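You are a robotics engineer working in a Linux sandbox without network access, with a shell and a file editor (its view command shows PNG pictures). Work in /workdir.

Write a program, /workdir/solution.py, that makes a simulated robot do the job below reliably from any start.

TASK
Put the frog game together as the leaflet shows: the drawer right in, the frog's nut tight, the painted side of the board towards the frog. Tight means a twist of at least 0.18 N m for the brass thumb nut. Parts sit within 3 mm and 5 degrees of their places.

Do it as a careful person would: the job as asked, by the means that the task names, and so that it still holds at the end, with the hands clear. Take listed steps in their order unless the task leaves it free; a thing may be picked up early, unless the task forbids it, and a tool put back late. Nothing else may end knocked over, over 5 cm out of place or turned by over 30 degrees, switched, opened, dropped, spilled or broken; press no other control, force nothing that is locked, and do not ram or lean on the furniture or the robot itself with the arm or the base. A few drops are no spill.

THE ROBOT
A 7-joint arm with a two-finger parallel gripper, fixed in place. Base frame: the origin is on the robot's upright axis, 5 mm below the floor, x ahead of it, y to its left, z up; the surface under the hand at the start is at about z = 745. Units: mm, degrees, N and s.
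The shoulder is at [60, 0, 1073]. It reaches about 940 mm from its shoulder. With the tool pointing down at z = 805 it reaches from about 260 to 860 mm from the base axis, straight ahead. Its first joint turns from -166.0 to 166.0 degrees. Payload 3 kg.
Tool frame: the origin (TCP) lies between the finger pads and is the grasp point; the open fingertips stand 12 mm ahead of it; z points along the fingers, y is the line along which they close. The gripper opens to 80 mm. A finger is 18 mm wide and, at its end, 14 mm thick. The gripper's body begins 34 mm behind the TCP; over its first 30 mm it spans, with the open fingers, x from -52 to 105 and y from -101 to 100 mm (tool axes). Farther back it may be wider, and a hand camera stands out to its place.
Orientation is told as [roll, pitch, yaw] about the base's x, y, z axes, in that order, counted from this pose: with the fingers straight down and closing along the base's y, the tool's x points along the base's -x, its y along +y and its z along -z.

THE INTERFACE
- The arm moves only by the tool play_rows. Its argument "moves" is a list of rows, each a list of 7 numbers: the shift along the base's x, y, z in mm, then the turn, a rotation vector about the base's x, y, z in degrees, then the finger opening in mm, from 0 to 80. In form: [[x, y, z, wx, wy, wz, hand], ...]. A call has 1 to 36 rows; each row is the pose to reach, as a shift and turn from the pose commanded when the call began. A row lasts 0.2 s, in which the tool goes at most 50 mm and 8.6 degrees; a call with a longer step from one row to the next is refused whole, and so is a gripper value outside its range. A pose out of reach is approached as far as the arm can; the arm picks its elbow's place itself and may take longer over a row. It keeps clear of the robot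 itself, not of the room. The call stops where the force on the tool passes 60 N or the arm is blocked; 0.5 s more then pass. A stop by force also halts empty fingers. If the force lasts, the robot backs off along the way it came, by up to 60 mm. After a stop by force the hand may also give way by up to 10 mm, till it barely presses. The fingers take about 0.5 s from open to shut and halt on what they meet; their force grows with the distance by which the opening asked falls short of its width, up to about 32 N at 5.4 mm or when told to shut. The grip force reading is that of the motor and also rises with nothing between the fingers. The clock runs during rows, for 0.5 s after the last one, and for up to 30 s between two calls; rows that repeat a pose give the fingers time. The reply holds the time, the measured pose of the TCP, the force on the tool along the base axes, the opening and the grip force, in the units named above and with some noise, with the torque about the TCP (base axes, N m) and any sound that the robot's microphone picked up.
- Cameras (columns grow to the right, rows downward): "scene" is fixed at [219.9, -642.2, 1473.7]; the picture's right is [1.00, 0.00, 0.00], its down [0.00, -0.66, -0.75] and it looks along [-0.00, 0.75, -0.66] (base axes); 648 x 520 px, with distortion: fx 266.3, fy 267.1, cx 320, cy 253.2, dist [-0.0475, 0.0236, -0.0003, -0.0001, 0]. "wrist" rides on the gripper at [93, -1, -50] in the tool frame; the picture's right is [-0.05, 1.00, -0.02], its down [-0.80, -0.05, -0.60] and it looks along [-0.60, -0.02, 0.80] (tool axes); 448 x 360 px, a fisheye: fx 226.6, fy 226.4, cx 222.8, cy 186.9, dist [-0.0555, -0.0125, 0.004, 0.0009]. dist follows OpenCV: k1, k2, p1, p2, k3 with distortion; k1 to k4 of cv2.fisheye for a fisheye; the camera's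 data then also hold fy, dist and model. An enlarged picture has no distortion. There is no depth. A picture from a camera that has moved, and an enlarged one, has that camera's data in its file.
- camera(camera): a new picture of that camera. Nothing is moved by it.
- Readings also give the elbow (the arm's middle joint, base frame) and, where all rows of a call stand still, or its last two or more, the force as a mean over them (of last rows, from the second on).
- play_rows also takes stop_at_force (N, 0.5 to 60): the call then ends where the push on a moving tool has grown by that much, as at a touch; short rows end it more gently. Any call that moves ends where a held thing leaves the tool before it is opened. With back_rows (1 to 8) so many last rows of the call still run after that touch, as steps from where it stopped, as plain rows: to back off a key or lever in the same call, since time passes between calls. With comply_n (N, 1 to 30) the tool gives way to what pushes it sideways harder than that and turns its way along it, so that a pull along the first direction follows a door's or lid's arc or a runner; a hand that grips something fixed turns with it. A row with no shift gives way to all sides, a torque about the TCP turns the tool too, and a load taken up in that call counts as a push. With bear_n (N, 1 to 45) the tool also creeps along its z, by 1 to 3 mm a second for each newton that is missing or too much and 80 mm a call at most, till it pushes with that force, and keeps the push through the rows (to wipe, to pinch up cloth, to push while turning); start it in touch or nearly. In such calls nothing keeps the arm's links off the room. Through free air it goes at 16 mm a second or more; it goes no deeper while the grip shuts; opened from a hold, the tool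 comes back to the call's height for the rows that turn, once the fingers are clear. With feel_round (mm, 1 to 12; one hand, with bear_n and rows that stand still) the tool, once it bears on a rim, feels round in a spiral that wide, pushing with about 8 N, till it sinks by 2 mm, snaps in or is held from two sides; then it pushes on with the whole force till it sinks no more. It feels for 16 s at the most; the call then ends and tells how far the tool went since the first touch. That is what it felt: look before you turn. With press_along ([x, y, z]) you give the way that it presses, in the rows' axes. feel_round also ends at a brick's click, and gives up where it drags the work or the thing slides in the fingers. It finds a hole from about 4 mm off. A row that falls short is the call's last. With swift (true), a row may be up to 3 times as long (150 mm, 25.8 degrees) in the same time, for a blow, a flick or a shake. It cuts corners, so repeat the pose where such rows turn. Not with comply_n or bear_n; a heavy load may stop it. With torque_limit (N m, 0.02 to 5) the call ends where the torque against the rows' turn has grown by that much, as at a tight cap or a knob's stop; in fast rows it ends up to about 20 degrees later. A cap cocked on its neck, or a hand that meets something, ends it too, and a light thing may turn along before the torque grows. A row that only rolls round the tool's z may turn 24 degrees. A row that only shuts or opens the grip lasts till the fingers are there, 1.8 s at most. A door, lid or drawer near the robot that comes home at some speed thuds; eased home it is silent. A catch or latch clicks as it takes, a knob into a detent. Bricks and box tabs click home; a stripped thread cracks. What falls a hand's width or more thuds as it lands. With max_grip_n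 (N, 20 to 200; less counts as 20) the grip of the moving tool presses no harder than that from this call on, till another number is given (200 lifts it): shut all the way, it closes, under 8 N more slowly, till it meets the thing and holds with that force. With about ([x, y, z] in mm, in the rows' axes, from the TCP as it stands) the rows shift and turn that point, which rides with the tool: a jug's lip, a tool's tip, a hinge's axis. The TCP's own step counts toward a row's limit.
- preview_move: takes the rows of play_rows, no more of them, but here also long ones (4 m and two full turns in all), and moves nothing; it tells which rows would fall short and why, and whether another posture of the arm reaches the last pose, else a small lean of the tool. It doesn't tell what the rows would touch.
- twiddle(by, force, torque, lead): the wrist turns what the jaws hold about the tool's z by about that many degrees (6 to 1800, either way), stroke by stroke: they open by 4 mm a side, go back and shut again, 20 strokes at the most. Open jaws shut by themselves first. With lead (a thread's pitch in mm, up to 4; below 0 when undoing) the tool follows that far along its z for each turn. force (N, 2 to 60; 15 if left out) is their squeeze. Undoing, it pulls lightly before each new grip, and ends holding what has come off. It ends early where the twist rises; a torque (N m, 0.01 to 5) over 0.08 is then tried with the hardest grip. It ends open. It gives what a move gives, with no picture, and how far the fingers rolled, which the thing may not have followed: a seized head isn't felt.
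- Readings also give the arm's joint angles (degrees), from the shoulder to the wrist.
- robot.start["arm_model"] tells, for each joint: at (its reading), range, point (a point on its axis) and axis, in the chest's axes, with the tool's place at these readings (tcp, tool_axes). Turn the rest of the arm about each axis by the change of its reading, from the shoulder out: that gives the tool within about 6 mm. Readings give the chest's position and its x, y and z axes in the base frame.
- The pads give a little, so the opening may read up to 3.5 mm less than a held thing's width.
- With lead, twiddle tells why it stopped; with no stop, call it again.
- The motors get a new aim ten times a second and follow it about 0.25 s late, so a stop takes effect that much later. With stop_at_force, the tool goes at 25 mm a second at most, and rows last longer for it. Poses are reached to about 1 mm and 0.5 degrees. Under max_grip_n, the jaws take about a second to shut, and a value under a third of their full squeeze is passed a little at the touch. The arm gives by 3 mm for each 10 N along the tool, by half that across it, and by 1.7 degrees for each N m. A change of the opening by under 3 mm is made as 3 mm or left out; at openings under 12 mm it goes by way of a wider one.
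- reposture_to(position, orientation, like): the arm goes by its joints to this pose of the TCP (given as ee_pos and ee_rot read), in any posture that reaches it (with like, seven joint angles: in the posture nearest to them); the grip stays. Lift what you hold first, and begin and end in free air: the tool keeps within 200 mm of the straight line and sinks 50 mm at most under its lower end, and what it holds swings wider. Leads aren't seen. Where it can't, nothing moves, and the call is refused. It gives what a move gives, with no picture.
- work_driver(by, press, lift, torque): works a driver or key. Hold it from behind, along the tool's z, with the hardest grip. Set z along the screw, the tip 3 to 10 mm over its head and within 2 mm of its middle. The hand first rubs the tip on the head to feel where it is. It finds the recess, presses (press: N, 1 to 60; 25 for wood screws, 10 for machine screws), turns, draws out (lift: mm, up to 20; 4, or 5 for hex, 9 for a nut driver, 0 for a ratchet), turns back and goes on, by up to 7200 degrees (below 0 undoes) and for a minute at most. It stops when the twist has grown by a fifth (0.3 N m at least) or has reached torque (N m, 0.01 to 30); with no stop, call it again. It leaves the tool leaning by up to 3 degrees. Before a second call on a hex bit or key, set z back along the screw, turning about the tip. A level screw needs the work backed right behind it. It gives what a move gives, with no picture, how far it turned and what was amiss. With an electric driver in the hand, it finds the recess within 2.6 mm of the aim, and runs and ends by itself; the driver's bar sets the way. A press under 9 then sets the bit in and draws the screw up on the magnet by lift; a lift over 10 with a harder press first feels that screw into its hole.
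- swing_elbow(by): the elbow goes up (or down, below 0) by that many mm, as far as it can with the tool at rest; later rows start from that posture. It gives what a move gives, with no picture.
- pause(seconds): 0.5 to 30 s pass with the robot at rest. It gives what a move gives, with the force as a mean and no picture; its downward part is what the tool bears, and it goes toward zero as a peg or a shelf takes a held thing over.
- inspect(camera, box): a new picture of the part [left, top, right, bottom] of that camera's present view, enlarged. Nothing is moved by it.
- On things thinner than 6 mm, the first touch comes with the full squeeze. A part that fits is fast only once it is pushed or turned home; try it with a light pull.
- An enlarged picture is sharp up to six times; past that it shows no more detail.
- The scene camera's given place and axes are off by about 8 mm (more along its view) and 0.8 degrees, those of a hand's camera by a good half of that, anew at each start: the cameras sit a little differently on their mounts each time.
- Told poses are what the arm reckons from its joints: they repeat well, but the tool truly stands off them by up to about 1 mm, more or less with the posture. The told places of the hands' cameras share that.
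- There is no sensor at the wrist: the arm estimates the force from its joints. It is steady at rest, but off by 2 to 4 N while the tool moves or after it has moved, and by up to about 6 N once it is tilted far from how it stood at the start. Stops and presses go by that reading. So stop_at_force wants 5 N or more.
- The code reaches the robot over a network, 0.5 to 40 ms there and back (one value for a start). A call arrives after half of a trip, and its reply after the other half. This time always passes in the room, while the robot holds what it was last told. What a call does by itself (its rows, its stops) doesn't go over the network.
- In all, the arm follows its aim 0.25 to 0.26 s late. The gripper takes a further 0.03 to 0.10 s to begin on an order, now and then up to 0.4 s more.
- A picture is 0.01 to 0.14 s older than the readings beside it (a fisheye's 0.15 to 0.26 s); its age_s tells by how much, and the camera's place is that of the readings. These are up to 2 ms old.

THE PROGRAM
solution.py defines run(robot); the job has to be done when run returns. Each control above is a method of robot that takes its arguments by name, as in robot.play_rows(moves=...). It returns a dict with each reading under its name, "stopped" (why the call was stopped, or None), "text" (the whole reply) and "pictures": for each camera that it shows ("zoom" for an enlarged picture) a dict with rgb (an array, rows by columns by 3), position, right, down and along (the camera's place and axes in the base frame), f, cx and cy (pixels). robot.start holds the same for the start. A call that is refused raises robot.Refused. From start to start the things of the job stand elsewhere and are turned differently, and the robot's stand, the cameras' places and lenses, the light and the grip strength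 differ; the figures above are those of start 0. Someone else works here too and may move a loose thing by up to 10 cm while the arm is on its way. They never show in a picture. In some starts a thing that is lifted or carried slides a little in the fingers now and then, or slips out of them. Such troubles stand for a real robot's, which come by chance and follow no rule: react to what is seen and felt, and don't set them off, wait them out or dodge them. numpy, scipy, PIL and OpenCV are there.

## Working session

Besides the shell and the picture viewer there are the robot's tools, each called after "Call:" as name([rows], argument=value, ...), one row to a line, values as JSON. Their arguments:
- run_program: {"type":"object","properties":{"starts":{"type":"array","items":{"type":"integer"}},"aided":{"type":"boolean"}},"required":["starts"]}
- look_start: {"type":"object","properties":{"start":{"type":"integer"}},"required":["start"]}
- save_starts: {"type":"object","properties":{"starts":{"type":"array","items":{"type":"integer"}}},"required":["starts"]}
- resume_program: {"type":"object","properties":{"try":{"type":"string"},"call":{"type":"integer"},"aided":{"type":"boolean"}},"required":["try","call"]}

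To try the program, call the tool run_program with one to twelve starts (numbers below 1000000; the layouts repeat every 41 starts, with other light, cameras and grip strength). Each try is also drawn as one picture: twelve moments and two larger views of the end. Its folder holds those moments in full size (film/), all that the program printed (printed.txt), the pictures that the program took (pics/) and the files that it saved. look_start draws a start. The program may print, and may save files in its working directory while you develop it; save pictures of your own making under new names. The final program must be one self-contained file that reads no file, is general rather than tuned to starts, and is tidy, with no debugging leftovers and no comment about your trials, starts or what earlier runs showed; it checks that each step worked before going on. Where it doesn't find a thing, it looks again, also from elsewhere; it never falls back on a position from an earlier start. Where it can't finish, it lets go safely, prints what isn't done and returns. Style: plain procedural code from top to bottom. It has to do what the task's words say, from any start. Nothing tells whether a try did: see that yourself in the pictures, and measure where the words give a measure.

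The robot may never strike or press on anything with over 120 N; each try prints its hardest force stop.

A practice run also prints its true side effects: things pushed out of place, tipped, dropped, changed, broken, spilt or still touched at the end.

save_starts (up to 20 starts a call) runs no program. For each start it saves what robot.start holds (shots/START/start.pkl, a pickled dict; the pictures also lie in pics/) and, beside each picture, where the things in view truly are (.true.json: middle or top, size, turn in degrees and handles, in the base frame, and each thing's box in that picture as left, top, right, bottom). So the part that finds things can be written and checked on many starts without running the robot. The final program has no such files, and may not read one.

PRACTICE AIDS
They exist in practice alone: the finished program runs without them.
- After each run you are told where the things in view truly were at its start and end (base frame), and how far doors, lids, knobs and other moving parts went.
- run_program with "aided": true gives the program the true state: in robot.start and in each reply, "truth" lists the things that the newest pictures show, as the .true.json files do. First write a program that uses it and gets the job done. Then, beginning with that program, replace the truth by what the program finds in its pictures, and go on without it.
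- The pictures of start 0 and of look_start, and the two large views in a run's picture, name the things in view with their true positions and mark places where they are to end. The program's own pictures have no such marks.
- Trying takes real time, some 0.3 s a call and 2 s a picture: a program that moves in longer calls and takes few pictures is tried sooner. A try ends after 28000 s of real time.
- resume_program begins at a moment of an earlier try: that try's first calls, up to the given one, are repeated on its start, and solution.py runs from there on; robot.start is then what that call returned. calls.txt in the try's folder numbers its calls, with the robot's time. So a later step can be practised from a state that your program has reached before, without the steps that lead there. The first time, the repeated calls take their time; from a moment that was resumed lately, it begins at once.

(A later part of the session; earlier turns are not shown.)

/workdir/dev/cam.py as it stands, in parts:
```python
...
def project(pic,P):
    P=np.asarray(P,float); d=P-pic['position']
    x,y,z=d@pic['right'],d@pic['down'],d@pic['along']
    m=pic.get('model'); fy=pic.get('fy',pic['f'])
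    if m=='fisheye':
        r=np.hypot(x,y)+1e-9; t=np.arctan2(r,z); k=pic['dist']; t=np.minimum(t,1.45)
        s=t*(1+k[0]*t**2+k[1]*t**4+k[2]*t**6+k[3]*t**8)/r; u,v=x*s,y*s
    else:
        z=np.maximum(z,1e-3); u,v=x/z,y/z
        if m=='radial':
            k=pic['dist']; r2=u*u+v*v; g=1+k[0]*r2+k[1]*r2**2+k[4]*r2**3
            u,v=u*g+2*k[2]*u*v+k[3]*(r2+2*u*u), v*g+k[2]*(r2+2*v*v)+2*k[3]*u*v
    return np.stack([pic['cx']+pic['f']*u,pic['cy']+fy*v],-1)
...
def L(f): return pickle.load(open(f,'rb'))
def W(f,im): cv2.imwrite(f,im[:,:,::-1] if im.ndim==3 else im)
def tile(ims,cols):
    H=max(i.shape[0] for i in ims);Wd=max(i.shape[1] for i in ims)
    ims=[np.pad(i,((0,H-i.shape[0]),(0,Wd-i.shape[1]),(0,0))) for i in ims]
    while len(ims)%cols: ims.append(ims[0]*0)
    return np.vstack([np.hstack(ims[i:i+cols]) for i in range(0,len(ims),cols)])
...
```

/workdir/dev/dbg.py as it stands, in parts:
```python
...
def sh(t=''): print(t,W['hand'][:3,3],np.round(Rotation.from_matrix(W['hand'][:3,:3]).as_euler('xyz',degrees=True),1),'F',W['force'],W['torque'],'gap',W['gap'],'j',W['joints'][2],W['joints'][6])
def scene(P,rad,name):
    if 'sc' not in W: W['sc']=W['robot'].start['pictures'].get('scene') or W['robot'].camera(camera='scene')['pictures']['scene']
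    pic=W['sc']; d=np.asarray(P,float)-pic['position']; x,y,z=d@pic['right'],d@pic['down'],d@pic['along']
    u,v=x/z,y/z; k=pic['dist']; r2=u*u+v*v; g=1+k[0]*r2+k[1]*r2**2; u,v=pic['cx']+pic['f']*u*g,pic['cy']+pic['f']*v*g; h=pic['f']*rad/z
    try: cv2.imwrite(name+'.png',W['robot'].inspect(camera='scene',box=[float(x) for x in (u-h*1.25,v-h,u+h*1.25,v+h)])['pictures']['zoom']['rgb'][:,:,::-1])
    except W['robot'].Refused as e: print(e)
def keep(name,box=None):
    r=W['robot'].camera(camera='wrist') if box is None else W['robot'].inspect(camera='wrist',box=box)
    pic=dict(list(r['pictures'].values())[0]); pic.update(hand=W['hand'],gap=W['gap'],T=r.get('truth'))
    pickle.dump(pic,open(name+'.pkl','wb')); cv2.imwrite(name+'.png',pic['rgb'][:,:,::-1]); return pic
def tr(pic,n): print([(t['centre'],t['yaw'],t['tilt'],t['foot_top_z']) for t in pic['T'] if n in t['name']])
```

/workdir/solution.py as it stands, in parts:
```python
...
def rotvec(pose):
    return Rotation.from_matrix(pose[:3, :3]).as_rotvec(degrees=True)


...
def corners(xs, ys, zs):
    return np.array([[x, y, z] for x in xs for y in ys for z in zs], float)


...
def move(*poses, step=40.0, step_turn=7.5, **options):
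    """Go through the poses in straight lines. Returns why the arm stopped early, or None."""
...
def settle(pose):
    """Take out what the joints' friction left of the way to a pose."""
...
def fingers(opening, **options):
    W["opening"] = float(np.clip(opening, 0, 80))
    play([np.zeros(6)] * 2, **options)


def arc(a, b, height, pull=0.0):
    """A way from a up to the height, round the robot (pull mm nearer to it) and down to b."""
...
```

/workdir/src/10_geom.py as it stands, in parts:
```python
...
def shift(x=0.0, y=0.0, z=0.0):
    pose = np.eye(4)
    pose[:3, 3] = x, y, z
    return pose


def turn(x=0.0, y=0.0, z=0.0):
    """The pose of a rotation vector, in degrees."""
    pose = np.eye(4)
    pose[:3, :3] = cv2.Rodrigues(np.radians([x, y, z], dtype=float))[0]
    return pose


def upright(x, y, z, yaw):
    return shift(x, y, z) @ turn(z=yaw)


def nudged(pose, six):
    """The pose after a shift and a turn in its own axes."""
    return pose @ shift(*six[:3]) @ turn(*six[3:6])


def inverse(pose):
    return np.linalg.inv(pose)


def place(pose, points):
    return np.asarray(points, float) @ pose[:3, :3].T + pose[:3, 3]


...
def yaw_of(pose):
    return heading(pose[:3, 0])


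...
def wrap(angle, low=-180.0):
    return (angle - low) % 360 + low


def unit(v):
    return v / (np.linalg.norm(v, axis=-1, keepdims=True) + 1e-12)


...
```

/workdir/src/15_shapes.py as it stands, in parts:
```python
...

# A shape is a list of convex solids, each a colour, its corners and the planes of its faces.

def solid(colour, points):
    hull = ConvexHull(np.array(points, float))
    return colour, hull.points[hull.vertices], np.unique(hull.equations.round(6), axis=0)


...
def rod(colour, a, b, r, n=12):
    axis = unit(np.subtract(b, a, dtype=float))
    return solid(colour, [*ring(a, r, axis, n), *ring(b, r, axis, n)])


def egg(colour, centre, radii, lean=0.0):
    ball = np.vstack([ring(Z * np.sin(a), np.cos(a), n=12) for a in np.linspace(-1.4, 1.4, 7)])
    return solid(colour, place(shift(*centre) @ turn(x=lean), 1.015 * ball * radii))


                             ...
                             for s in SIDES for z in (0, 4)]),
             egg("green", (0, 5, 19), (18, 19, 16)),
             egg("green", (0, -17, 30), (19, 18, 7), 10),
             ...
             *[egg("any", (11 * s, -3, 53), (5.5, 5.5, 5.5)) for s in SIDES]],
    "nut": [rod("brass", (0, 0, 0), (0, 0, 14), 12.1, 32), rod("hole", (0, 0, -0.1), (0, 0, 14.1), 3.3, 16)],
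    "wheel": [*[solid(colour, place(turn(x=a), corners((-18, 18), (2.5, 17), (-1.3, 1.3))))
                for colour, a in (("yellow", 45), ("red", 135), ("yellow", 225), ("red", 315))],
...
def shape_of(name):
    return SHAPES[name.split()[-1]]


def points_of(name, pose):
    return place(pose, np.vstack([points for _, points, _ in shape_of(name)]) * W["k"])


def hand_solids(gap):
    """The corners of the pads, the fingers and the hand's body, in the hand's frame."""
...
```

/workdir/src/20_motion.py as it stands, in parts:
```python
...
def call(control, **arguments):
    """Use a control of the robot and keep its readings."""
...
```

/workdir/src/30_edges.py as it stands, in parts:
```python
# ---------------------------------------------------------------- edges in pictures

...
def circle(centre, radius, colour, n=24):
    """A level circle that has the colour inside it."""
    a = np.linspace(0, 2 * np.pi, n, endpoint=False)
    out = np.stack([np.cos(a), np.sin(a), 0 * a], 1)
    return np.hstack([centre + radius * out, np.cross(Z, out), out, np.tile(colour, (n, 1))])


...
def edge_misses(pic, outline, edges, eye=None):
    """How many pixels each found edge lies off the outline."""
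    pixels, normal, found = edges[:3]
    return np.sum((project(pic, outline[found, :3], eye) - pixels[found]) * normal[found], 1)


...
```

```bash
cd /workdir; python3 - <<'E'
import re
s=open('src/15_shapes.py').read()
s=s.replace('''each a colour, its corners and the planes of its faces.''','''each a colour, its corners and their hull.''')
s=s.replace('''    hull = ConvexHull(np.array(points, float))
    return colour, hull.points[hull.vertices], np.unique(hull.equations.round(6), axis=0)''','''    points = np.array(points, float)
    return colour, points, ConvexHull(points)''')
s=s.replace('''12.1, 32), rod("hole", (0, 0, -0.1), (0, 0, 14.1), 3.3, 16)],''','''12.1, 32),
            *[rod("hole", (0, 0, z - 0.05), (0, 0, z + 0.05), 3.3, 16) for z in (0, 14)]],''')
open('src/15_shapes.py','w').write(s)
E
rm src/30_edges.py; cat > src/30_pictures.py <<'E'
# ---------------------------------------------------------------- pictures

def project(pic, points, eye=None):
    eye = pic["eye"] if eye is None else eye
    d = (np.asarray(points, float) - eye[:3, 3]) @ eye[:3, :3]
    if pic.get("model") == "fisheye":
        r = np.hypot(d[..., 0], d[..., 1]) + 1e-9
        t = np.minimum(np.arctan2(r, d[..., 2]), 1.5)
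        gain = t * np.polyval([*pic["dist"][3::-1], 1], t * t) / r
    else:
        gain = 1 / np.maximum(d[..., 2], 1.0)
    return np.stack([pic["cx"] + pic["f"] * d[..., 0] * gain,
                     pic["cy"] + pic.get("fy", pic["f"]) * d[..., 1] * gain], -1)


def sample(image, pixels):
    pixels = np.clip(pixels, -9, 9999).astype(np.float32)
    return cv2.remap(image, pixels[..., 0], pixels[..., 1], cv2.INTER_LINEAR)


def fill(image, pixels, value):
    outline = cv2.convexHull((np.clip(pixels, -3e4, 3e4) * 16).astype(np.int32))
    cv2.fillConvexPoly(image, outline, value, shift=4)


def ramp(value, none, full):
    return np.clip((value - none) / (full - none), 0, 1)


def likenesses(image):
    """For each colour of the game, how much each pixel looks like it."""
    hue, rich, bright = cv2.split(cv2.cvtColor(cv2.GaussianBlur(image, (0, 0), 0.6) / 255, cv2.COLOR_RGB2HSV))

    def near(centre, width, least):
        return (ramp(np.abs(wrap(hue - centre)), width + 5, width - 3) * ramp(rich, least - 0.06, least + 0.06)
                * ramp(bright, 0.06, 0.14))

    warm = near(47, 26, 0.19)
    golden = ramp((hue - 37) / 12 + (rich - 0.53) / 0.2, -0.3, 0.6)
    brass = warm * (0.5 + 0.5 * golden)
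    return {"deck": near(162, 24, 0.2), "green": near(103, 24, 0.27), "blue": near(222, 18, 0.4),
            "red": near(6, 17, 0.36), "wood": warm * (1 - 0.5 * golden), "brass": brass, "yellow": brass,
            "white": ramp(rich, 0.32, 0.18) * ramp(bright, 0.25, 0.45), "hole": ramp(bright, 0.36, 0.16),
            "any": 0 * hue, "gaudy": ramp(rich, 0.15, 0.27) * ramp(bright, 0.06, 0.14)}


def developed(pic):
    """Add the camera's pose, a colour-balanced image and the part that the hand leaves clear."""
    pic = dict(pic, hand=W["hand"], told=shift(*pic["position"]))
    pic["told"][:3, :3] = Rotation.from_matrix(np.array([pic["right"], pic["down"], pic["along"]]).T).as_matrix()
    pic["eye"] = nudged(pic["told"], W["mount"])
    image = pic["rgb"].astype(np.float32)
    cast = "wide cast" if pic.get("model") == "fisheye" else "zoom cast"
    if cast not in W:
        top, low = image.max(2), image.min(2)
        grey = image[(low > 0.65 * top) & (top > 50) & (top < 245)]
        W[cast] = np.median(grey / grey.mean(1, keepdims=True), 0)
    pic["image"] = image / W[cast]
    pic["like"] = likenesses(pic["image"])
    clear = np.ones(image.shape[:2], np.float32)
    for points in hand_solids(W["gap"]):
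        spread = points[:, None, None] + np.linspace(0, 1, 7)[:, None] * (points[:, None] - points[:, None, None])
        fill(clear, project(pic, place(W["hand"], spread.reshape(-1, 3))), 0)
    if pic.get("model") == "fisheye":
        rows, columns = np.indices(clear.shape)
        clear[np.hypot(columns - pic["cx"], rows - pic["cy"]) > 0.94 * pic["f"]] = 0
    pic["clear"] = cv2.erode(clear, np.ones((5, 5)))
    return pic


def wide():
    pic = W["wide"] = developed(call("camera", camera="wrist")["pictures"]["wrist"])
    return pic


def eye_in_hand():
    return nudged(inverse(W["wide"]["hand"]) @ W["wide"]["told"], W["mount"])


def enlarged(points):
    """An enlarged wrist picture that takes in the points, as far as they are in view."""
    size = np.array(W["wide"]["rgb"].shape[1::-1], float)
    pixels = project(W["wide"], points, W["hand"] @ eye_in_hand())
    low = np.clip(pixels.min(0), [30, 5], size - [70, 45])
    high = np.clip(pixels.max(0), low + 40, size - [30, 5])
    return developed(call("inspect", camera="wrist", box=[*map(float, (*low, *high))])["pictures"]["zoom"])


def viewpoint(target, distance, yaw, slant):
    """The hand's pose from which the camera looks at the target, slant degrees off straight down."""
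    eye = eye_in_hand()
    hand = turn(z=yaw) @ turn(y=np.degrees(np.arctan2(eye[0, 2], -eye[2, 2])) - slant)
    return shift(*(target - place(hand @ eye, [0, 0, distance]))) @ hand


def level_pixels(pic, frame, half, cell):
    """The pixels of a grid on the frame's xy plane: columns along x, rows along y."""
    xs, ys = (np.arange(-int(h / cell), int(h / cell) + 1) * cell for h in half)
    return project(pic, place(frame, np.stack([*np.meshgrid(xs, ys), np.zeros((len(ys), len(xs)))], -1)))


def without_others(pic, name):
    """The picture with the leaflet and the other known things blanked out."""
    clear = pic["clear"].copy()
    for other, pose in W["at"].items():
        if other != name and name != "case":
            for _, points, _ in shape_of(other):
                fill(clear, project(pic, place(pose, points * W["k"])), 0)
    return dict(pic, clear=np.minimum(cv2.erode(clear, np.ones((3, 3))), pic["clear"]))


# ---------------------------------------------------------------- fitting shapes to pictures

def first_hits(shape, eye, points):
    """The colour that each ray from the eye through a point meets first, and at what share of the way."""
    nearest, colours = np.full(len(points), np.inf), np.full(len(points), "any", object)
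    for colour, _, hull in shape:
        rate = (points - eye) @ hull.equations[:, :3].T
        share = -(hull.equations @ [*eye, 1]) / np.where(rate == 0, 1e-12, rate)
        enter = np.where(rate < 0, share, 0).max(1)
        hit = (enter < np.where(rate >= 0, share, np.inf).min(1)) & (enter < nearest)
        nearest[hit], colours[hit] = enter[hit], colour
    return colours, nearest


def outline_of(pic, name, pose):
    """Samples of the thing's visible outlines in its own frame: points, outward directions
    and the colours inside and outside."""
    shape, eye = shape_of(name), place(inverse(pose), pic["eye"][:3, 3]) / W["k"]
    spacing = np.ptp(points_of(name, np.eye(4)), axis=0).max() / 60 + 1
    points, outward, own = [], [], []
    for colour, vertices, hull in shape:
        facing = hull.equations @ [*eye, 1] > 0
        for face, corner in np.argwhere(facing[:, None] & ~facing[hull.neighbors] & (colour != "any")):
            a, b = vertices[np.delete(hull.simplices[face], corner)]
            n = int(np.linalg.norm(b - a) / spacing + 0.6)
            if n:
                out = unit(np.cross(b - a, a - eye))
                points += list(a + (np.arange(n)[:, None] + 0.5) / n * (b - a))
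                outward += [out * np.sign(out @ (a - vertices.mean(0)))] * n
                own += [colour] * n
    points, outward, own = np.array(points), np.array(outward), np.array(own, object)
    inside, inside_at = first_hits(shape, eye, points - 0.3 * outward)
    outside, outside_at = first_hits(shape, eye, points + 0.9 * outward)
    seen = (inside == own) & (inside_at > 0.95) & (outside != own) & (outside_at > 0.97)
    return points[seen] * W["k"], outward[seen], own[seen], outside[seen]


def find_edges(pic, outline, pose, reach):
    """Seek the outline's edges within reach (mm). Returns the points whose edge was found,
    the edges' pixels and normals, and how many points were in view."""
    points, outward, own, outside = outline
    at = project(pic, place(pose, points))
    across = np.cross(outward, unit(points - place(inverse(pose), pic["eye"][:3, 3])))
    along = unit(project(pic, place(pose, points + 0.1 * across)) - at)
    normal = np.stack([-along[:, 1], along[:, 0]], 1)
    rate = 10 * np.sum(normal * (project(pic, place(pose, points + 0.1 * outward)) - at), 1)
    normal *= np.sign(rate)[:, None]
    span = np.clip(reach * np.median(np.abs(rate)), 1.5, 60) + 3
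    steps = np.arange(-span, span, 0.5)
    pixels = at[:, None] + steps[:, None] * normal[:, None]
    likeness = np.zeros(pixels.shape[:2])
    for colour in {*own, *outside}:
        likeness += sample(pic["like"][colour], pixels) * (1.0 * (own == colour) - (outside == colour))[:, None]
    drop = (ndimage.maximum_filter1d(likeness, 7, axis=1, origin=3)
            - ndimage.minimum_filter1d(likeness, 7, axis=1, origin=-3))
    slope = ndimage.gaussian_filter1d(sample(pic["image"], pixels), 1.6, axis=1, order=1, mode="nearest")
    slope = 2 * np.linalg.norm(slope - 0.5 * slope.mean(2, keepdims=True), axis=2)
    clear = ndimage.minimum_filter1d(sample(pic["clear"], pixels) > 0.99, 7, axis=1)
    crest = (slope == ndimage.maximum_filter1d(slope, 3, axis=1)) & clear & (np.abs(steps) < span - 2.9)
    score = crest * np.sqrt(slope) * ramp(drop, 0.15, 0.7) * (1 - 0.5 * (steps / span) ** 2)
    best, rows = np.clip(np.argmax(score, 1), 1, len(steps) - 2), np.arange(len(at))
    before, peak, after = (slope[rows, best + i] for i in (-1, 0, 1))
    offset = steps[best] + 0.25 * np.clip((after - before) / (2 * peak - before - after + 1e-9), -1, 1)
    found = score[rows, best] > 0.4
    return points[found], (at + offset[:, None] * normal)[found], normal[found], clear[:, len(steps) // 2].sum()


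def edge_misses(pic, edges, pose, eye=None, scale=1.0):
    """How many pixels each found edge lies off the outline."""
    points, pixels, normal, _ = edges
    return np.sum((project(pic, place(pose, points * scale), eye) - pixels) * normal, 1)


def solve(misses, values, slack, noise):
    """Robust least squares for values that should stay within about slack of zero."""
    for _ in range(6):
        miss = misses(values)
        rates = np.stack([(misses(values + 0.01 * e) - miss) / 0.01 for e in np.eye(len(values))], 1)
        weight = 0.3 / (noise ** 2 + miss ** 2)
        normal = rates.T @ (rates * weight[:, None]) + np.diag(1 / np.square(slack))
        values = values - np.linalg.solve(normal, rates.T @ (weight * miss) + values / np.square(slack))
    return values


def fit(pics, name, pose, slack, reaches=(6, 3, 1.5, 1)):
    """Fit a thing's outline to pictures. slack: how far it may lie off along and about the base's axes.
    Returns the pose and the share of the outline that the pictures bear out."""
    def varied(six):
        return shift(*(pose[:3, 3] + six[:3])) @ turn(*six[3:]) @ shift(*-pose[:3, 3]) @ pose

    def misses(six):
        return np.concatenate([edge_misses(p, e, varied(six)) for p, e in zip(pics, edges)])

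    values = np.zeros(6)
    sharpness = pics[0]["f"] / max(place(inverse(pics[0]["eye"]), pose[:3, 3])[2], 60)
    for reach in reaches:
        edges = [find_edges(p, outline_of(p, name, varied(values)), varied(values), reach) for p in pics]
        values = solve(misses, values, slack, max(0.6, 0.3 * reach * sharpness))
    borne_out = np.sum(np.abs(misses(values)) < max(1.2, 0.6 * sharpness))
    return varied(values), borne_out / max(sum(e[3] for e in edges), 25)


def match(pics, name, rest, centre, window, yaws):
    """Slide and turn a thing's coloured silhouette over pictures, round a centre. rest is its pose
    at x = y = yaw = 0. Returns the best score, 1 at most, and its pose."""
    points = points_of(name, rest)
    middle = (points.min(0) + points.max(0)) / 2
    rest, size = shift(*-middle[:2]) @ rest, np.linalg.norm(np.ptp(points, axis=0))
    cell = size / 110 + 0.5
    n, m = int(0.72 * size / cell) + 5, int(window / cell) + 1
    frame = shift(centre[0], centre[1], middle[2])
    colours = sorted({colour for colour, _, _ in shape_of(name)} - {"any"})
    scores = np.zeros((len(yaws), 2 * m + 1, 2 * m + 1))
    for pic in pics:
        pixels = level_pixels(pic, frame, [(n + m + 0.5) * cell] * 2, cell)
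        clear = sample(pic["clear"], pixels)
        like = [sample(pic["like"][colour], pixels) for colour in colours]
        around = np.max([v for v, colour in zip(like, colours) if colour not in ("white", "hole")], 0) * clear
        eye = pic["eye"][:3, 3] - frame[:3, 3]
        for i, yaw in enumerate(yaws):
            pose = turn(z=yaw) @ shift(z=-middle[2]) @ rest
            solids = [(colour, place(pose, vertices * W["k"])) for colour, vertices, _ in shape_of(name)]
            drawn = np.zeros((2 * n + 1, 2 * n + 1), np.uint8)
            for colour, v in sorted(solids, key=lambda s: s[1][:, 2].max()):
                flat = eye[:2] + (v[:, :2] - eye[:2]) * eye[2] / np.maximum(eye[2] - v[:, 2:], 1)
                fill(drawn, flat / cell + n, 99 if colour == "any" else colours.index(colour) + 1)
            masks = [np.float32(drawn == j + 1) for j in range(len(colours))]
            weights = np.array([mask.sum() + 1e-6 for mask in masks]) ** 0.5
            for mask, v, weight in zip(masks, like, weights):
                scores[i] += cv2.matchTemplate((2 * v - 1) * clear, mask, cv2.TM_CCORR) / weight / weights.sum()
            band = np.float32((cv2.dilate(drawn, np.ones((9, 9))) > 0) & (drawn == 0))
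            scores[i] -= cv2.matchTemplate(around, band, cv2.TM_CCORR) / band.sum()
    i, row, column = np.unravel_index(np.argmax(scores), scores.shape)
    x, y = centre[0] + (column - m) * cell, centre[1] + (row - m) * cell
    return scores.max() / len(pics), upright(x, y, 0, yaws[i]) @ rest, (x, y), yaws[i]


def search(pics, name, rests, centre, window):
    """The best match of a thing near a centre, in any of its ways to rest and turned any way."""
    rough = [(*match(pics, name, rest, centre, window, np.arange(0, 360, 10)), rest) for rest in rests]
    _, _, centre, yaw, rest = max(rough, key=lambda found: found[0])
    return match(pics, name, rest, centre, 12, yaw + np.arange(-8, 9, 2))[:2]


E
cat > dev/off.py <<'E'
import sys,glob,pickle,time; sys.path.insert(0,'/workdir/dev')
import cam
for f in sorted(glob.glob('/workdir/src/*.py')): exec(compile(open(f).read(),f,'exec'))
np.set_printoptions(precision=2,suppress=True,linewidth=170)
def load(f):
    p=cam.L(f)
    if 'tcp' in p: h=np.eye(4); h[:3,:3]=p['R']@np.diag([-1,1,-1]); h[:3,3]=p['tcp']; p['hand']=h
    W['hand']=p['hand']; W['gap']=p['gap']
    if 'W' in p: W.update(p['W'])
    return developed(p)
def reset(): W.clear(); W.update(mount=np.zeros(6),k=1.,at={})
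NM={'frog game case':('case',(0,0,9.5)),'scoring drawer':('drawer',(0,0,-22.25)),'green frog':('frog',(-17,5.6,-29.3)),'paddle wheel':('wheel',(0,0,0)),'painted back board':('board',(0,0,-60)),'brass thumb nut':('nut',(0,0,-7)),'brass hoop':('hoop',(0,0,-32.4))}
def truth(s):
    T=cam.truth(s%41); k=T[0]['size'][0]/250; o={}; hs=[]
    for t in T:
        if t['name'] in NM:
            n,d=NM[t['name']]; o[n]=upright(*t['centre'],t['yaw'])@shift(*np.array(d)*k)
            if n=='hoop': hs.append(o[n])
    if len(hs)==2: o['rack']=upright(*(hs[0][:2,3]+hs[1][:2,3])/2,T[0]['foot_top_z'][0],yaw_of(hs[0]))
    return o,k,T[0]['foot_top_z'][0]
def draw(pic,name,pose,im=None,reach=1):
    im=pic['rgb'].copy() if im is None else im
    o=outline_of(pic,name,pose); e=find_edges(pic,o,pose,reach)
    for pts,c in ((project(pic,place(pose,o[0])),(255,0,0)),(project(pic,place(pose,e[0])),(0,255,255))):
        for q in pts:
            if np.abs(q).max()<5000: cv2.circle(im,tuple((q*8).round().astype(int).tolist()),7,c,-1,cv2.LINE_AA,3)
    return im
E
cat > /tmp/t.py <<'E'
exec(open('/workdir/dev/off.py').read())
reset(); x=np.load('dev/cal1.npy'); W['mount']=x[:6]; T,W['k'],z=truth(1); z=748; k=W['k']
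ims=[]
for n,f,h in (('case','009_start1/c1',69),('case','009_start1/c3',69),('drawer','009_start1/d0',0),('drawer','009_start1/d1',0),('frog','009_start1/f1',0),('frog','009_start1/f2',0),('wheel','009_start1/w0',13),('wheel','009_start1/w2',13),('nut','006_start1/nut',0),('hoop','006_start1/hoops',6),('rack','006_start1/hoops',0),('board','006_start1/board',6)):
    p=load(f'runs/{f}.pkl'); t0=time.time()
    sc,q=search([p],n,[shift(z=z+h*k)],T[n][:3,3]+[10,-10,0],30); t1=time.time()
    r,ql=fit([p],n,q,(10,10,.5,.1,.1,10)); print(n,round(sc,2),q[:3,3]-T[n][:3,3],round(yaw_of(q)),r[:3,3]-T[n][:3,3],round(yaw_of(r),2),round(ql,2),round(t1-t0,2),round(time.time()-t1,2))
    ims.append(draw(p,n,r)[24:424,24:424])
cam.W('/tmp/a.png',cam.tile(ims,4))
E
python3 /tmp/t.py
```

```text
case 0.57 [-0.64  0.64  0.59] -40 [-0.56  0.93  0.49] -39.4 0.98 0.26 0.09
case 0.48 [-0.64  0.64  0.59] -40 [-0.49  0.92  0.38] -39.34 0.89 0.26 0.09
drawer 0.87 [0.45 2.73 0.41] -146 [-0.38  1.23 -0.29] -146.77 0.89 0.13 0.03
drawer 0.86 [-2.73 -0.45  0.41] -146 [-0.2   0.43 -0.9 ] -146.71 0.8 0.13 0.03
frog 0.67 [-0.92  1.16  0.82] -110 [-0.88  1.6   0.44] -110.75 0.66 0.12 0.05
frog 0.64 [-0.41  0.75  0.82] -112 [-0.64  2.19  0.31] -110.69 0.63 0.12 0.05
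wheel 0.78 [0.49 1.89 0.68] -116 [0.11 2.05 0.11] -116.09 1.0 0.11 0.02
wheel 0.56 [-1.89  0.7   0.68] -118 [-1.2   0.82 -0.05] -116.14 0.96 0.11 0.02
nut 0.71 [ 1.46 -0.61  0.36] 2 [ 1.13 -0.36  0.27] 3.81 0.72 0.1 0.03
hoop 0.36 [-1.79  1.79  0.4 ] 104 [-1.93  1.63  0.02] 102.42 0.82 0.08 0.05
rack 0.57 [-1.47  1.47  1.  ] 102 [-1.25  1.46 -0.27] 102.02 0.94 0.14 0.05
board 0.83 [-1.46  1.46  0.43] 140 [ 0.28  1.1  -0.01] 141.91 0.76 0.09 0.01
```

View /tmp/a.png

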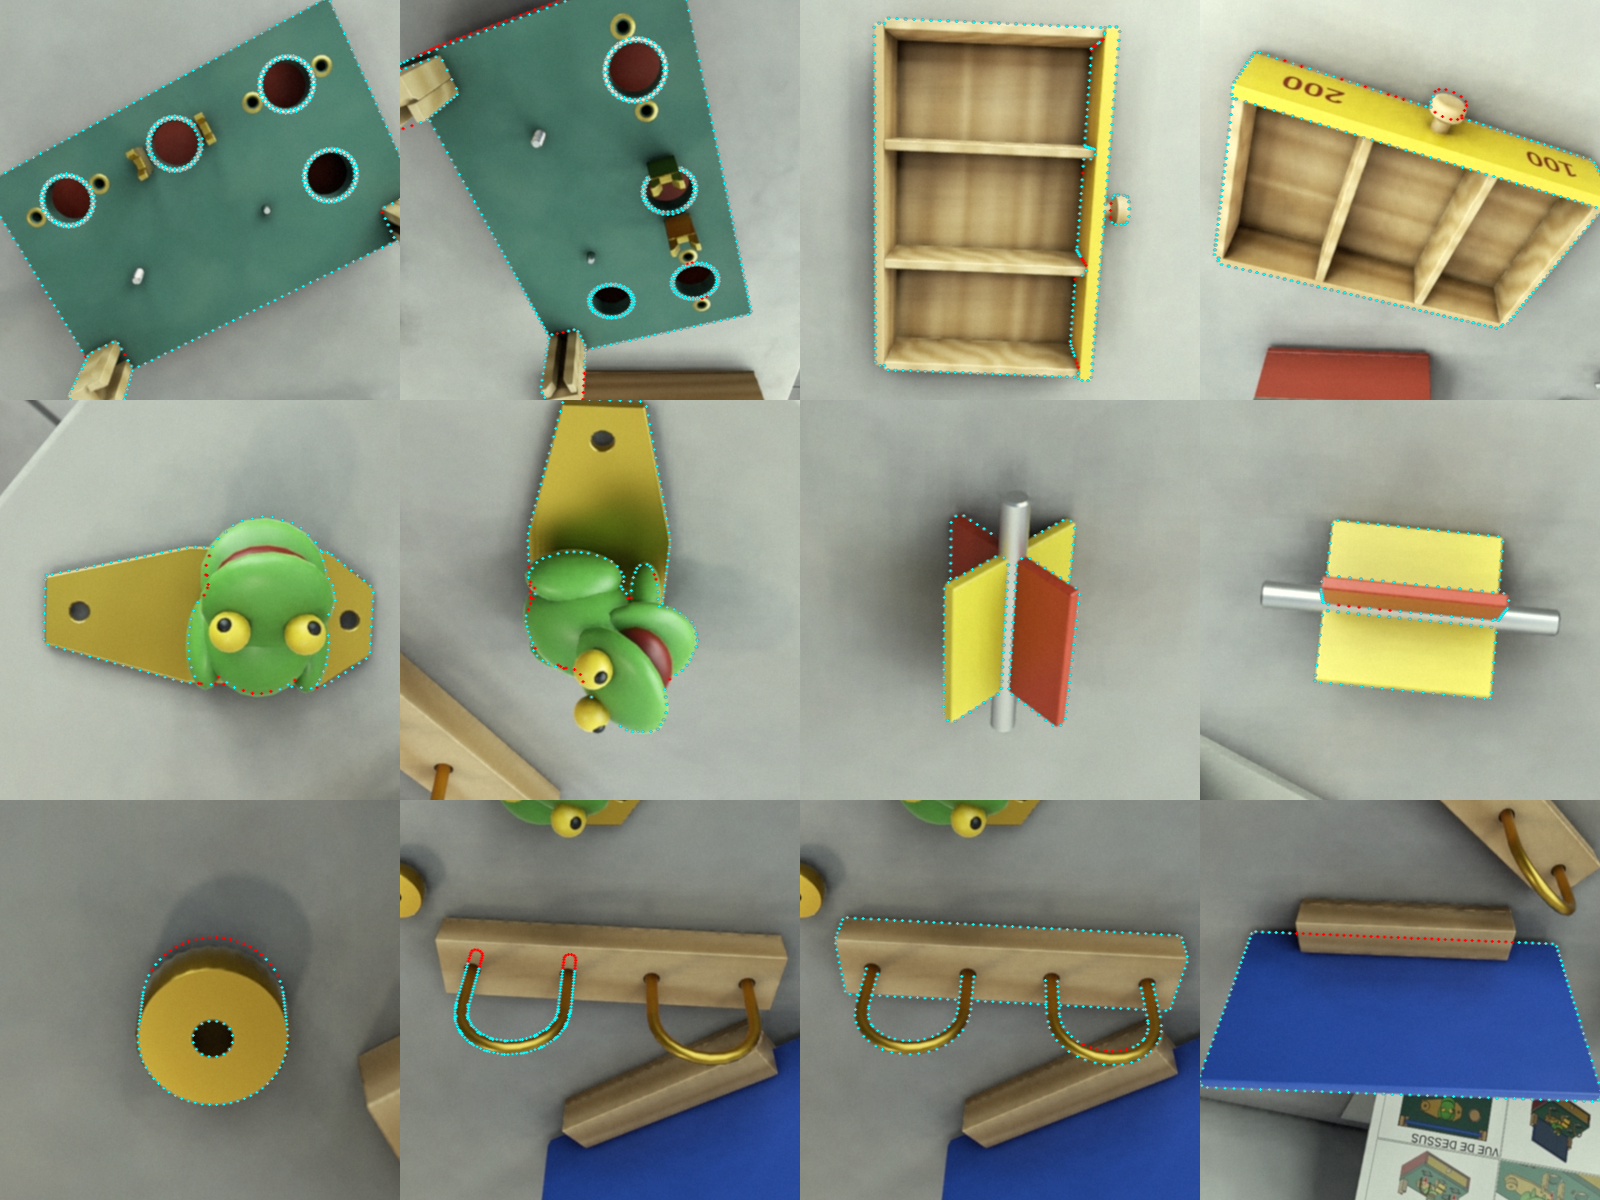

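```bash
cd /workdir; python3 - <<'E'
s=open('src/15_shapes.py').read()
s=s.replace('''[rod("brass", (0, 0, 0), (0, 0, 14), 12.1, 32),''','''[rod("brass", (0, 0, 4), (0, 0, 14), 12.05, 32), rod("any", (0, 0, 0), (0, 0, 4), 8),''')
s=s.replace('''             egg("green", (0, 5, 19)''','''             *[rod("hole", (x, 0, 3.95), (x, 0, 4.05), 3.5, 16) for x in (-33, 62)],
             egg("green", (0, 5, 19)''')
open('src/15_shapes.py','w').write(s)
s=open('src/30_pictures.py').read()
s=s.replace('''n = int(np.linalg.norm(b - a) / spacing + 0.6)''','''n = int(np.linalg.norm(b - a) / spacing + {"hole": 1.0, "green": 0.0}.get(colour, 0.6))''')
s=s.replace('''    points, outward, own, outside = outline
''','''    points, outward, own, outside = outline
    if reach < 2:  # the frog's body is known only roughly
        points, outward, own, outside = (column[own != "green"] for column in outline)
''')
open('src/30_pictures.py','w').write(s)
E
cat >> dev/dbg.py <<'E'
def dump(pic,name,*things):
    d={k:v for k,v in pic.items() if k not in('like','image','clear')}; d['gap']=W['gap']; d['things']=things
    d['W']={k:W[k] for k in ('mount','k','table','wide cast','zoom cast') if k in W}; d['W']['at']=dict(W['at'])
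    pickle.dump(d,open(name+'.pkl','wb')); im=pic['rgb'].copy()
    for n,pose in things:
        o=outline_of(pic,n,pose); e=find_edges(pic,o,pose,1)
        for pts,c in ((project(pic,place(pose,o[0])),(255,0,0)),(project(pic,place(pose,e[0])),(0,255,255))):
            for q in pts:
                if np.abs(q).max()<5000: cv2.circle(im,tuple((q*8).round().astype(int).tolist()),7,c,-1,cv2.LINE_AA,3)
    cv2.imwrite(name+'.png',im[:,:,::-1])
np.set_printoptions(precision=2,suppress=True,linewidth=200)
def six(p): return np.r_[p[:3,3],rotvec(p)]
E
cat > dev/e8a.py <<'E'
def trav(p,h=950): 
    s=move(*arc(W['hand'],p,h))
    if s: print(s)
def start(robot,op=80):
    W.update(robot=robot,opening=op,k=1.052,at={},mount=np.array([-1.5,-0.1,7.0,0.47,-0.1,-0.05]),table=747.8); call('pause',seconds=.5); wide()
    W['zoom cast']=np.float32([.99,1.03,.98])
def around(n,p,m): return (points_of(n,p)[:,None]+corners((-m,m),(-m,m),(-m/2,m/2))).reshape(-1,3)
def pick(n,xy,rest,yaw,g,op,slant=25):
    W['opening']=80
    c=np.array([*xy,W['table']+(60 if n=='board' else 20)]); trav(viewpoint(c,300 if n=='board' else 240,yaw,slant)); p=enlarged(c+corners(*[(-100,100) if n=='board' else (-55,55)]*2,[0]))
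    sc,q=search([p],n,[shift(z=W['table']+rest*W['k'])],c,20); q,ql=fit([p],n,q,(10,10,.5,.1,.1,10)); dump(p,n+'_0',(n,q))
    G=g(q); W['opening']=op; trav(shift(z=50)@G,0); settle(shift(z=50)@G); move(G,step=12); settle(G); fingers(0); sh('grip '+n); held=inverse(W['hand'])@q
    move(shift(z=25)@W['hand'],step=5); sh('lift'); return held
def aim(n,held,C,seat,up):
    k=W['k']
    trav(shift(z=up)@C@seat@inverse(held),1020 if n=='board' else 960)
    p=enlarged(around(n,W['hand']@held,8)); q,ql=fit([p],n,W['hand']@held,(2,2,2,3,3,3)); dump(p,n+'_1',(n,q)); h2=inverse(W['hand'])@q; print('held',six(inverse(held)@h2),ql)
    p=enlarged(place(C,corners((-125,125),(-80,80),[0])*k)); C2,ql=fit([p],'case',C,(5,5,1,.2,.2,3)); dump(p,n+'_2',('case',C2)); print('case',six(inverse(C)@C2),ql)
    return h2,C2
def rel(C,held): return six(inverse(C)@W['hand']@held)/[*[W['k']]*3,1,1,1]
E
cat > dev/e8.py <<'E'
def run(robot):
    start(robot); k=W['k']; C=upright(612.6,224.5,820.4,-39.3)
    held=pick('frog',(650,-142),0,-21,lambda q:q@upright(0,-13*k,38*k+3,90),65)
    seat=shift(0,20*k,0); held,C=aim('frog',held,C,seat,26)
    T=C@seat@inverse(held); move(shift(z=21)@T); settle(shift(z=20)@T); print(rel(C,held))
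    print(move(shift(z=-4)@T,step=2,stop_at_force=8)); sh(); print(rel(C,held)); fingers(60); move(shift(z=80)@W['hand']); tr(keep('frog_3'),'frog')
    held=pick('nut',(746,-188),0,-14,lambda q:upright(*q[:3,3],-14)@shift(z=14*k-7+12),40)
    seat=upright(62*k,20*k,4*k,135+yaw_of(held)); held,C=aim('nut',held,C,seat,22)
    T=C@seat@inverse(held); move(shift(z=17)@T); settle(shift(z=16)@T); print(rel(C,held))
    print(move(shift(z=0)@T,step=2,stop_at_force=6)); sh(); print(rel(C,held)); scene(W['hand'][:3,3],60,'nut_s')
    print(call('twiddle',by=90,force=15,torque=0.3,lead=1.0)['text']); print(rel(C,held)); keep('nut_3',[150,170,290,310]);scene(W['hand'][:3,3],60,'nut_s2')
E
cat src/*.py dev/dbg.py dev/e8a.py dev/e8.py > solution.py
```

```text
(no output)
```

Call:
resume_program(try="012_start1", call=32, aided=true)

```text
start 1: the program ran to its end; ended at 94 s after 47 calls; force stops 1, the hardest at 67 N; side effects: none; picture: runs/013_start1/film.png
truly, at the start (base frame, mm): frog game case middle [606.0, 215.0, 810.0], turned -39.0 degrees; scoring drawer middle [369.0, 476.0, 771.0], turned -147.0 degrees; green frog middle [650.0, -142.0, 778.0], turned -111.0 degrees; paddle wheel middle [714.0, 508.0, 761.0], turned -116.0 degrees; painted back board middle [867.0, -2.0, 817.0], turned 142.0 degrees; brass hoop middle [755.0, -29.0, 788.0], turned 102.0 degrees; brass hoop middle [774.0, -122.0, 788.0], turned 102.0 degrees; brass thumb nut middle [746.0, -188.0, 755.0], turned 3.0 degrees
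truly, at the end (base frame, mm): frog game case middle [613.0, 224.0, 810.0], turned -39.0 degrees; scoring drawer middle [604.0, 213.0, 780.0], turned -39.0 degrees; green frog middle [603.0, -62.0, 778.0], turned -102.0 degrees; painted back board middle [867.0, -2.0, 817.0], turned 142.0 degrees; brass hoop middle [755.0, -29.0, 788.0], turned 102.0 degrees; brass hoop middle [774.0, -122.0, 788.0], turned 102.0 degrees; brass thumb nut middle [746.0, -188.0, 755.0], turned 3.0 degrees; leaflet middle [920.0, 314.0, 876.0], turned -56.0 degrees; grooved block middle [867.0, -2.0, 761.0], turned -38.0 degrees; drilled block middle [764.0, -76.0, 757.0], turned -78.0 degrees
grip frog [ 648.2 -120.8  790.3] [  0.2   0.  -20.5] F [ 0.4 -0.6 -0.6] [ 0.13  0.05 -0.05] gap 0.0 j -29.2 -12.8
lift [ 647.8 -121.4  815.7] [  0.2  -0.1 -20.4] F [ 0.4 -0.5 -2.4] [ 0.08 -0.01 -0.32] gap 0.0 j -31.0 -11.5
held [ 0.07 -0.    0.07  0.34 -0.19 -0.35] 0.008695652173913044
case [ 0.63  0.29  0.57 -0.19  0.17 -0.01] 0.9846827133479212
[ 0.13 19.9  18.56  0.31 -0.15  0.11]
None
 [618.2 230.5 860.4] [ 0.9  0.7 51.2] F [ 0.  -1.4 -0.2] [0.05 0.21 0.04] gap 0.0 j -18.9 -38.4
[-0.17 20.22 -3.6  -0.19  0.34  0.11]
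[([613.0, 224.0, 810.0], -39.0, 0, [747.0, 873.0]), ([603.0, -62.0, 778.0], -102.0, 0, [747.0, 809.0])]
grip nut [ 753.1 -187.2  783.4] [  3.2  -1.3 -14. ] F [-1.  -0.5  5.9] [ 0.23 -0.23 -0.2 ] gap 0.0 j -26.2 -19.9
lift [ 753.2 -186.   806.2] [  2.8  -1.2 -13.9] F [-1.7 -1.7 -1.5] [ 0.11 -0.2  -0.36] gap 0.0 j -27.2 -19.1
held [ 0.  0.  0.  0.  0. -0.] 0.0
case [-0.29  0.19 -0.06  0.04 -0.06 -0.04] 0.9173333333333333
[  62.2    19.75   19.65   -0.11   -0.13 -133.47]
None
 [674.4 206.2 860.2] [ 3.2 -1.5 95.7] F [-1.2 -0.8  1.1] [-0.03 -0.14  0.2 ] gap 0.0 j -9.5 -84.1
[  61.79   19.68    3.55    0.11    0.36 -133.48]
time_s: 93.8
ee_pos: [674.4, 206.3, 860.3]
ee_rot: [3.2, -1.5, 95.7]
wrist_force: [-1.3, -0.8, 1.2]
mean force: [-1.28, -0.87, 1.14]
wrist_torque: [-0.03, -0.15, 0.2]
finger_gap: 0.0
grasp_force: 26.4
joint angles: [26.7, 34.2, -9.5, 102.0, 10.2, 47.4, -84.1]
elbow: [285.2, 97.9, 1289.2]
chest position: [-0.0, 0.0, 1073.1]
chest axes: [[1.0, 0.0, 0.0], [0.0, 1.0, 0.0], [0.0, 0.0, 1.0]]
stops so far: 1, the hardest at 67 N
fingers rolled: 0.0
strokes: 0
stopped: the jaws are shut, and hold nothing
[  61.73   19.75    3.65    0.11    0.36 -133.48]
```

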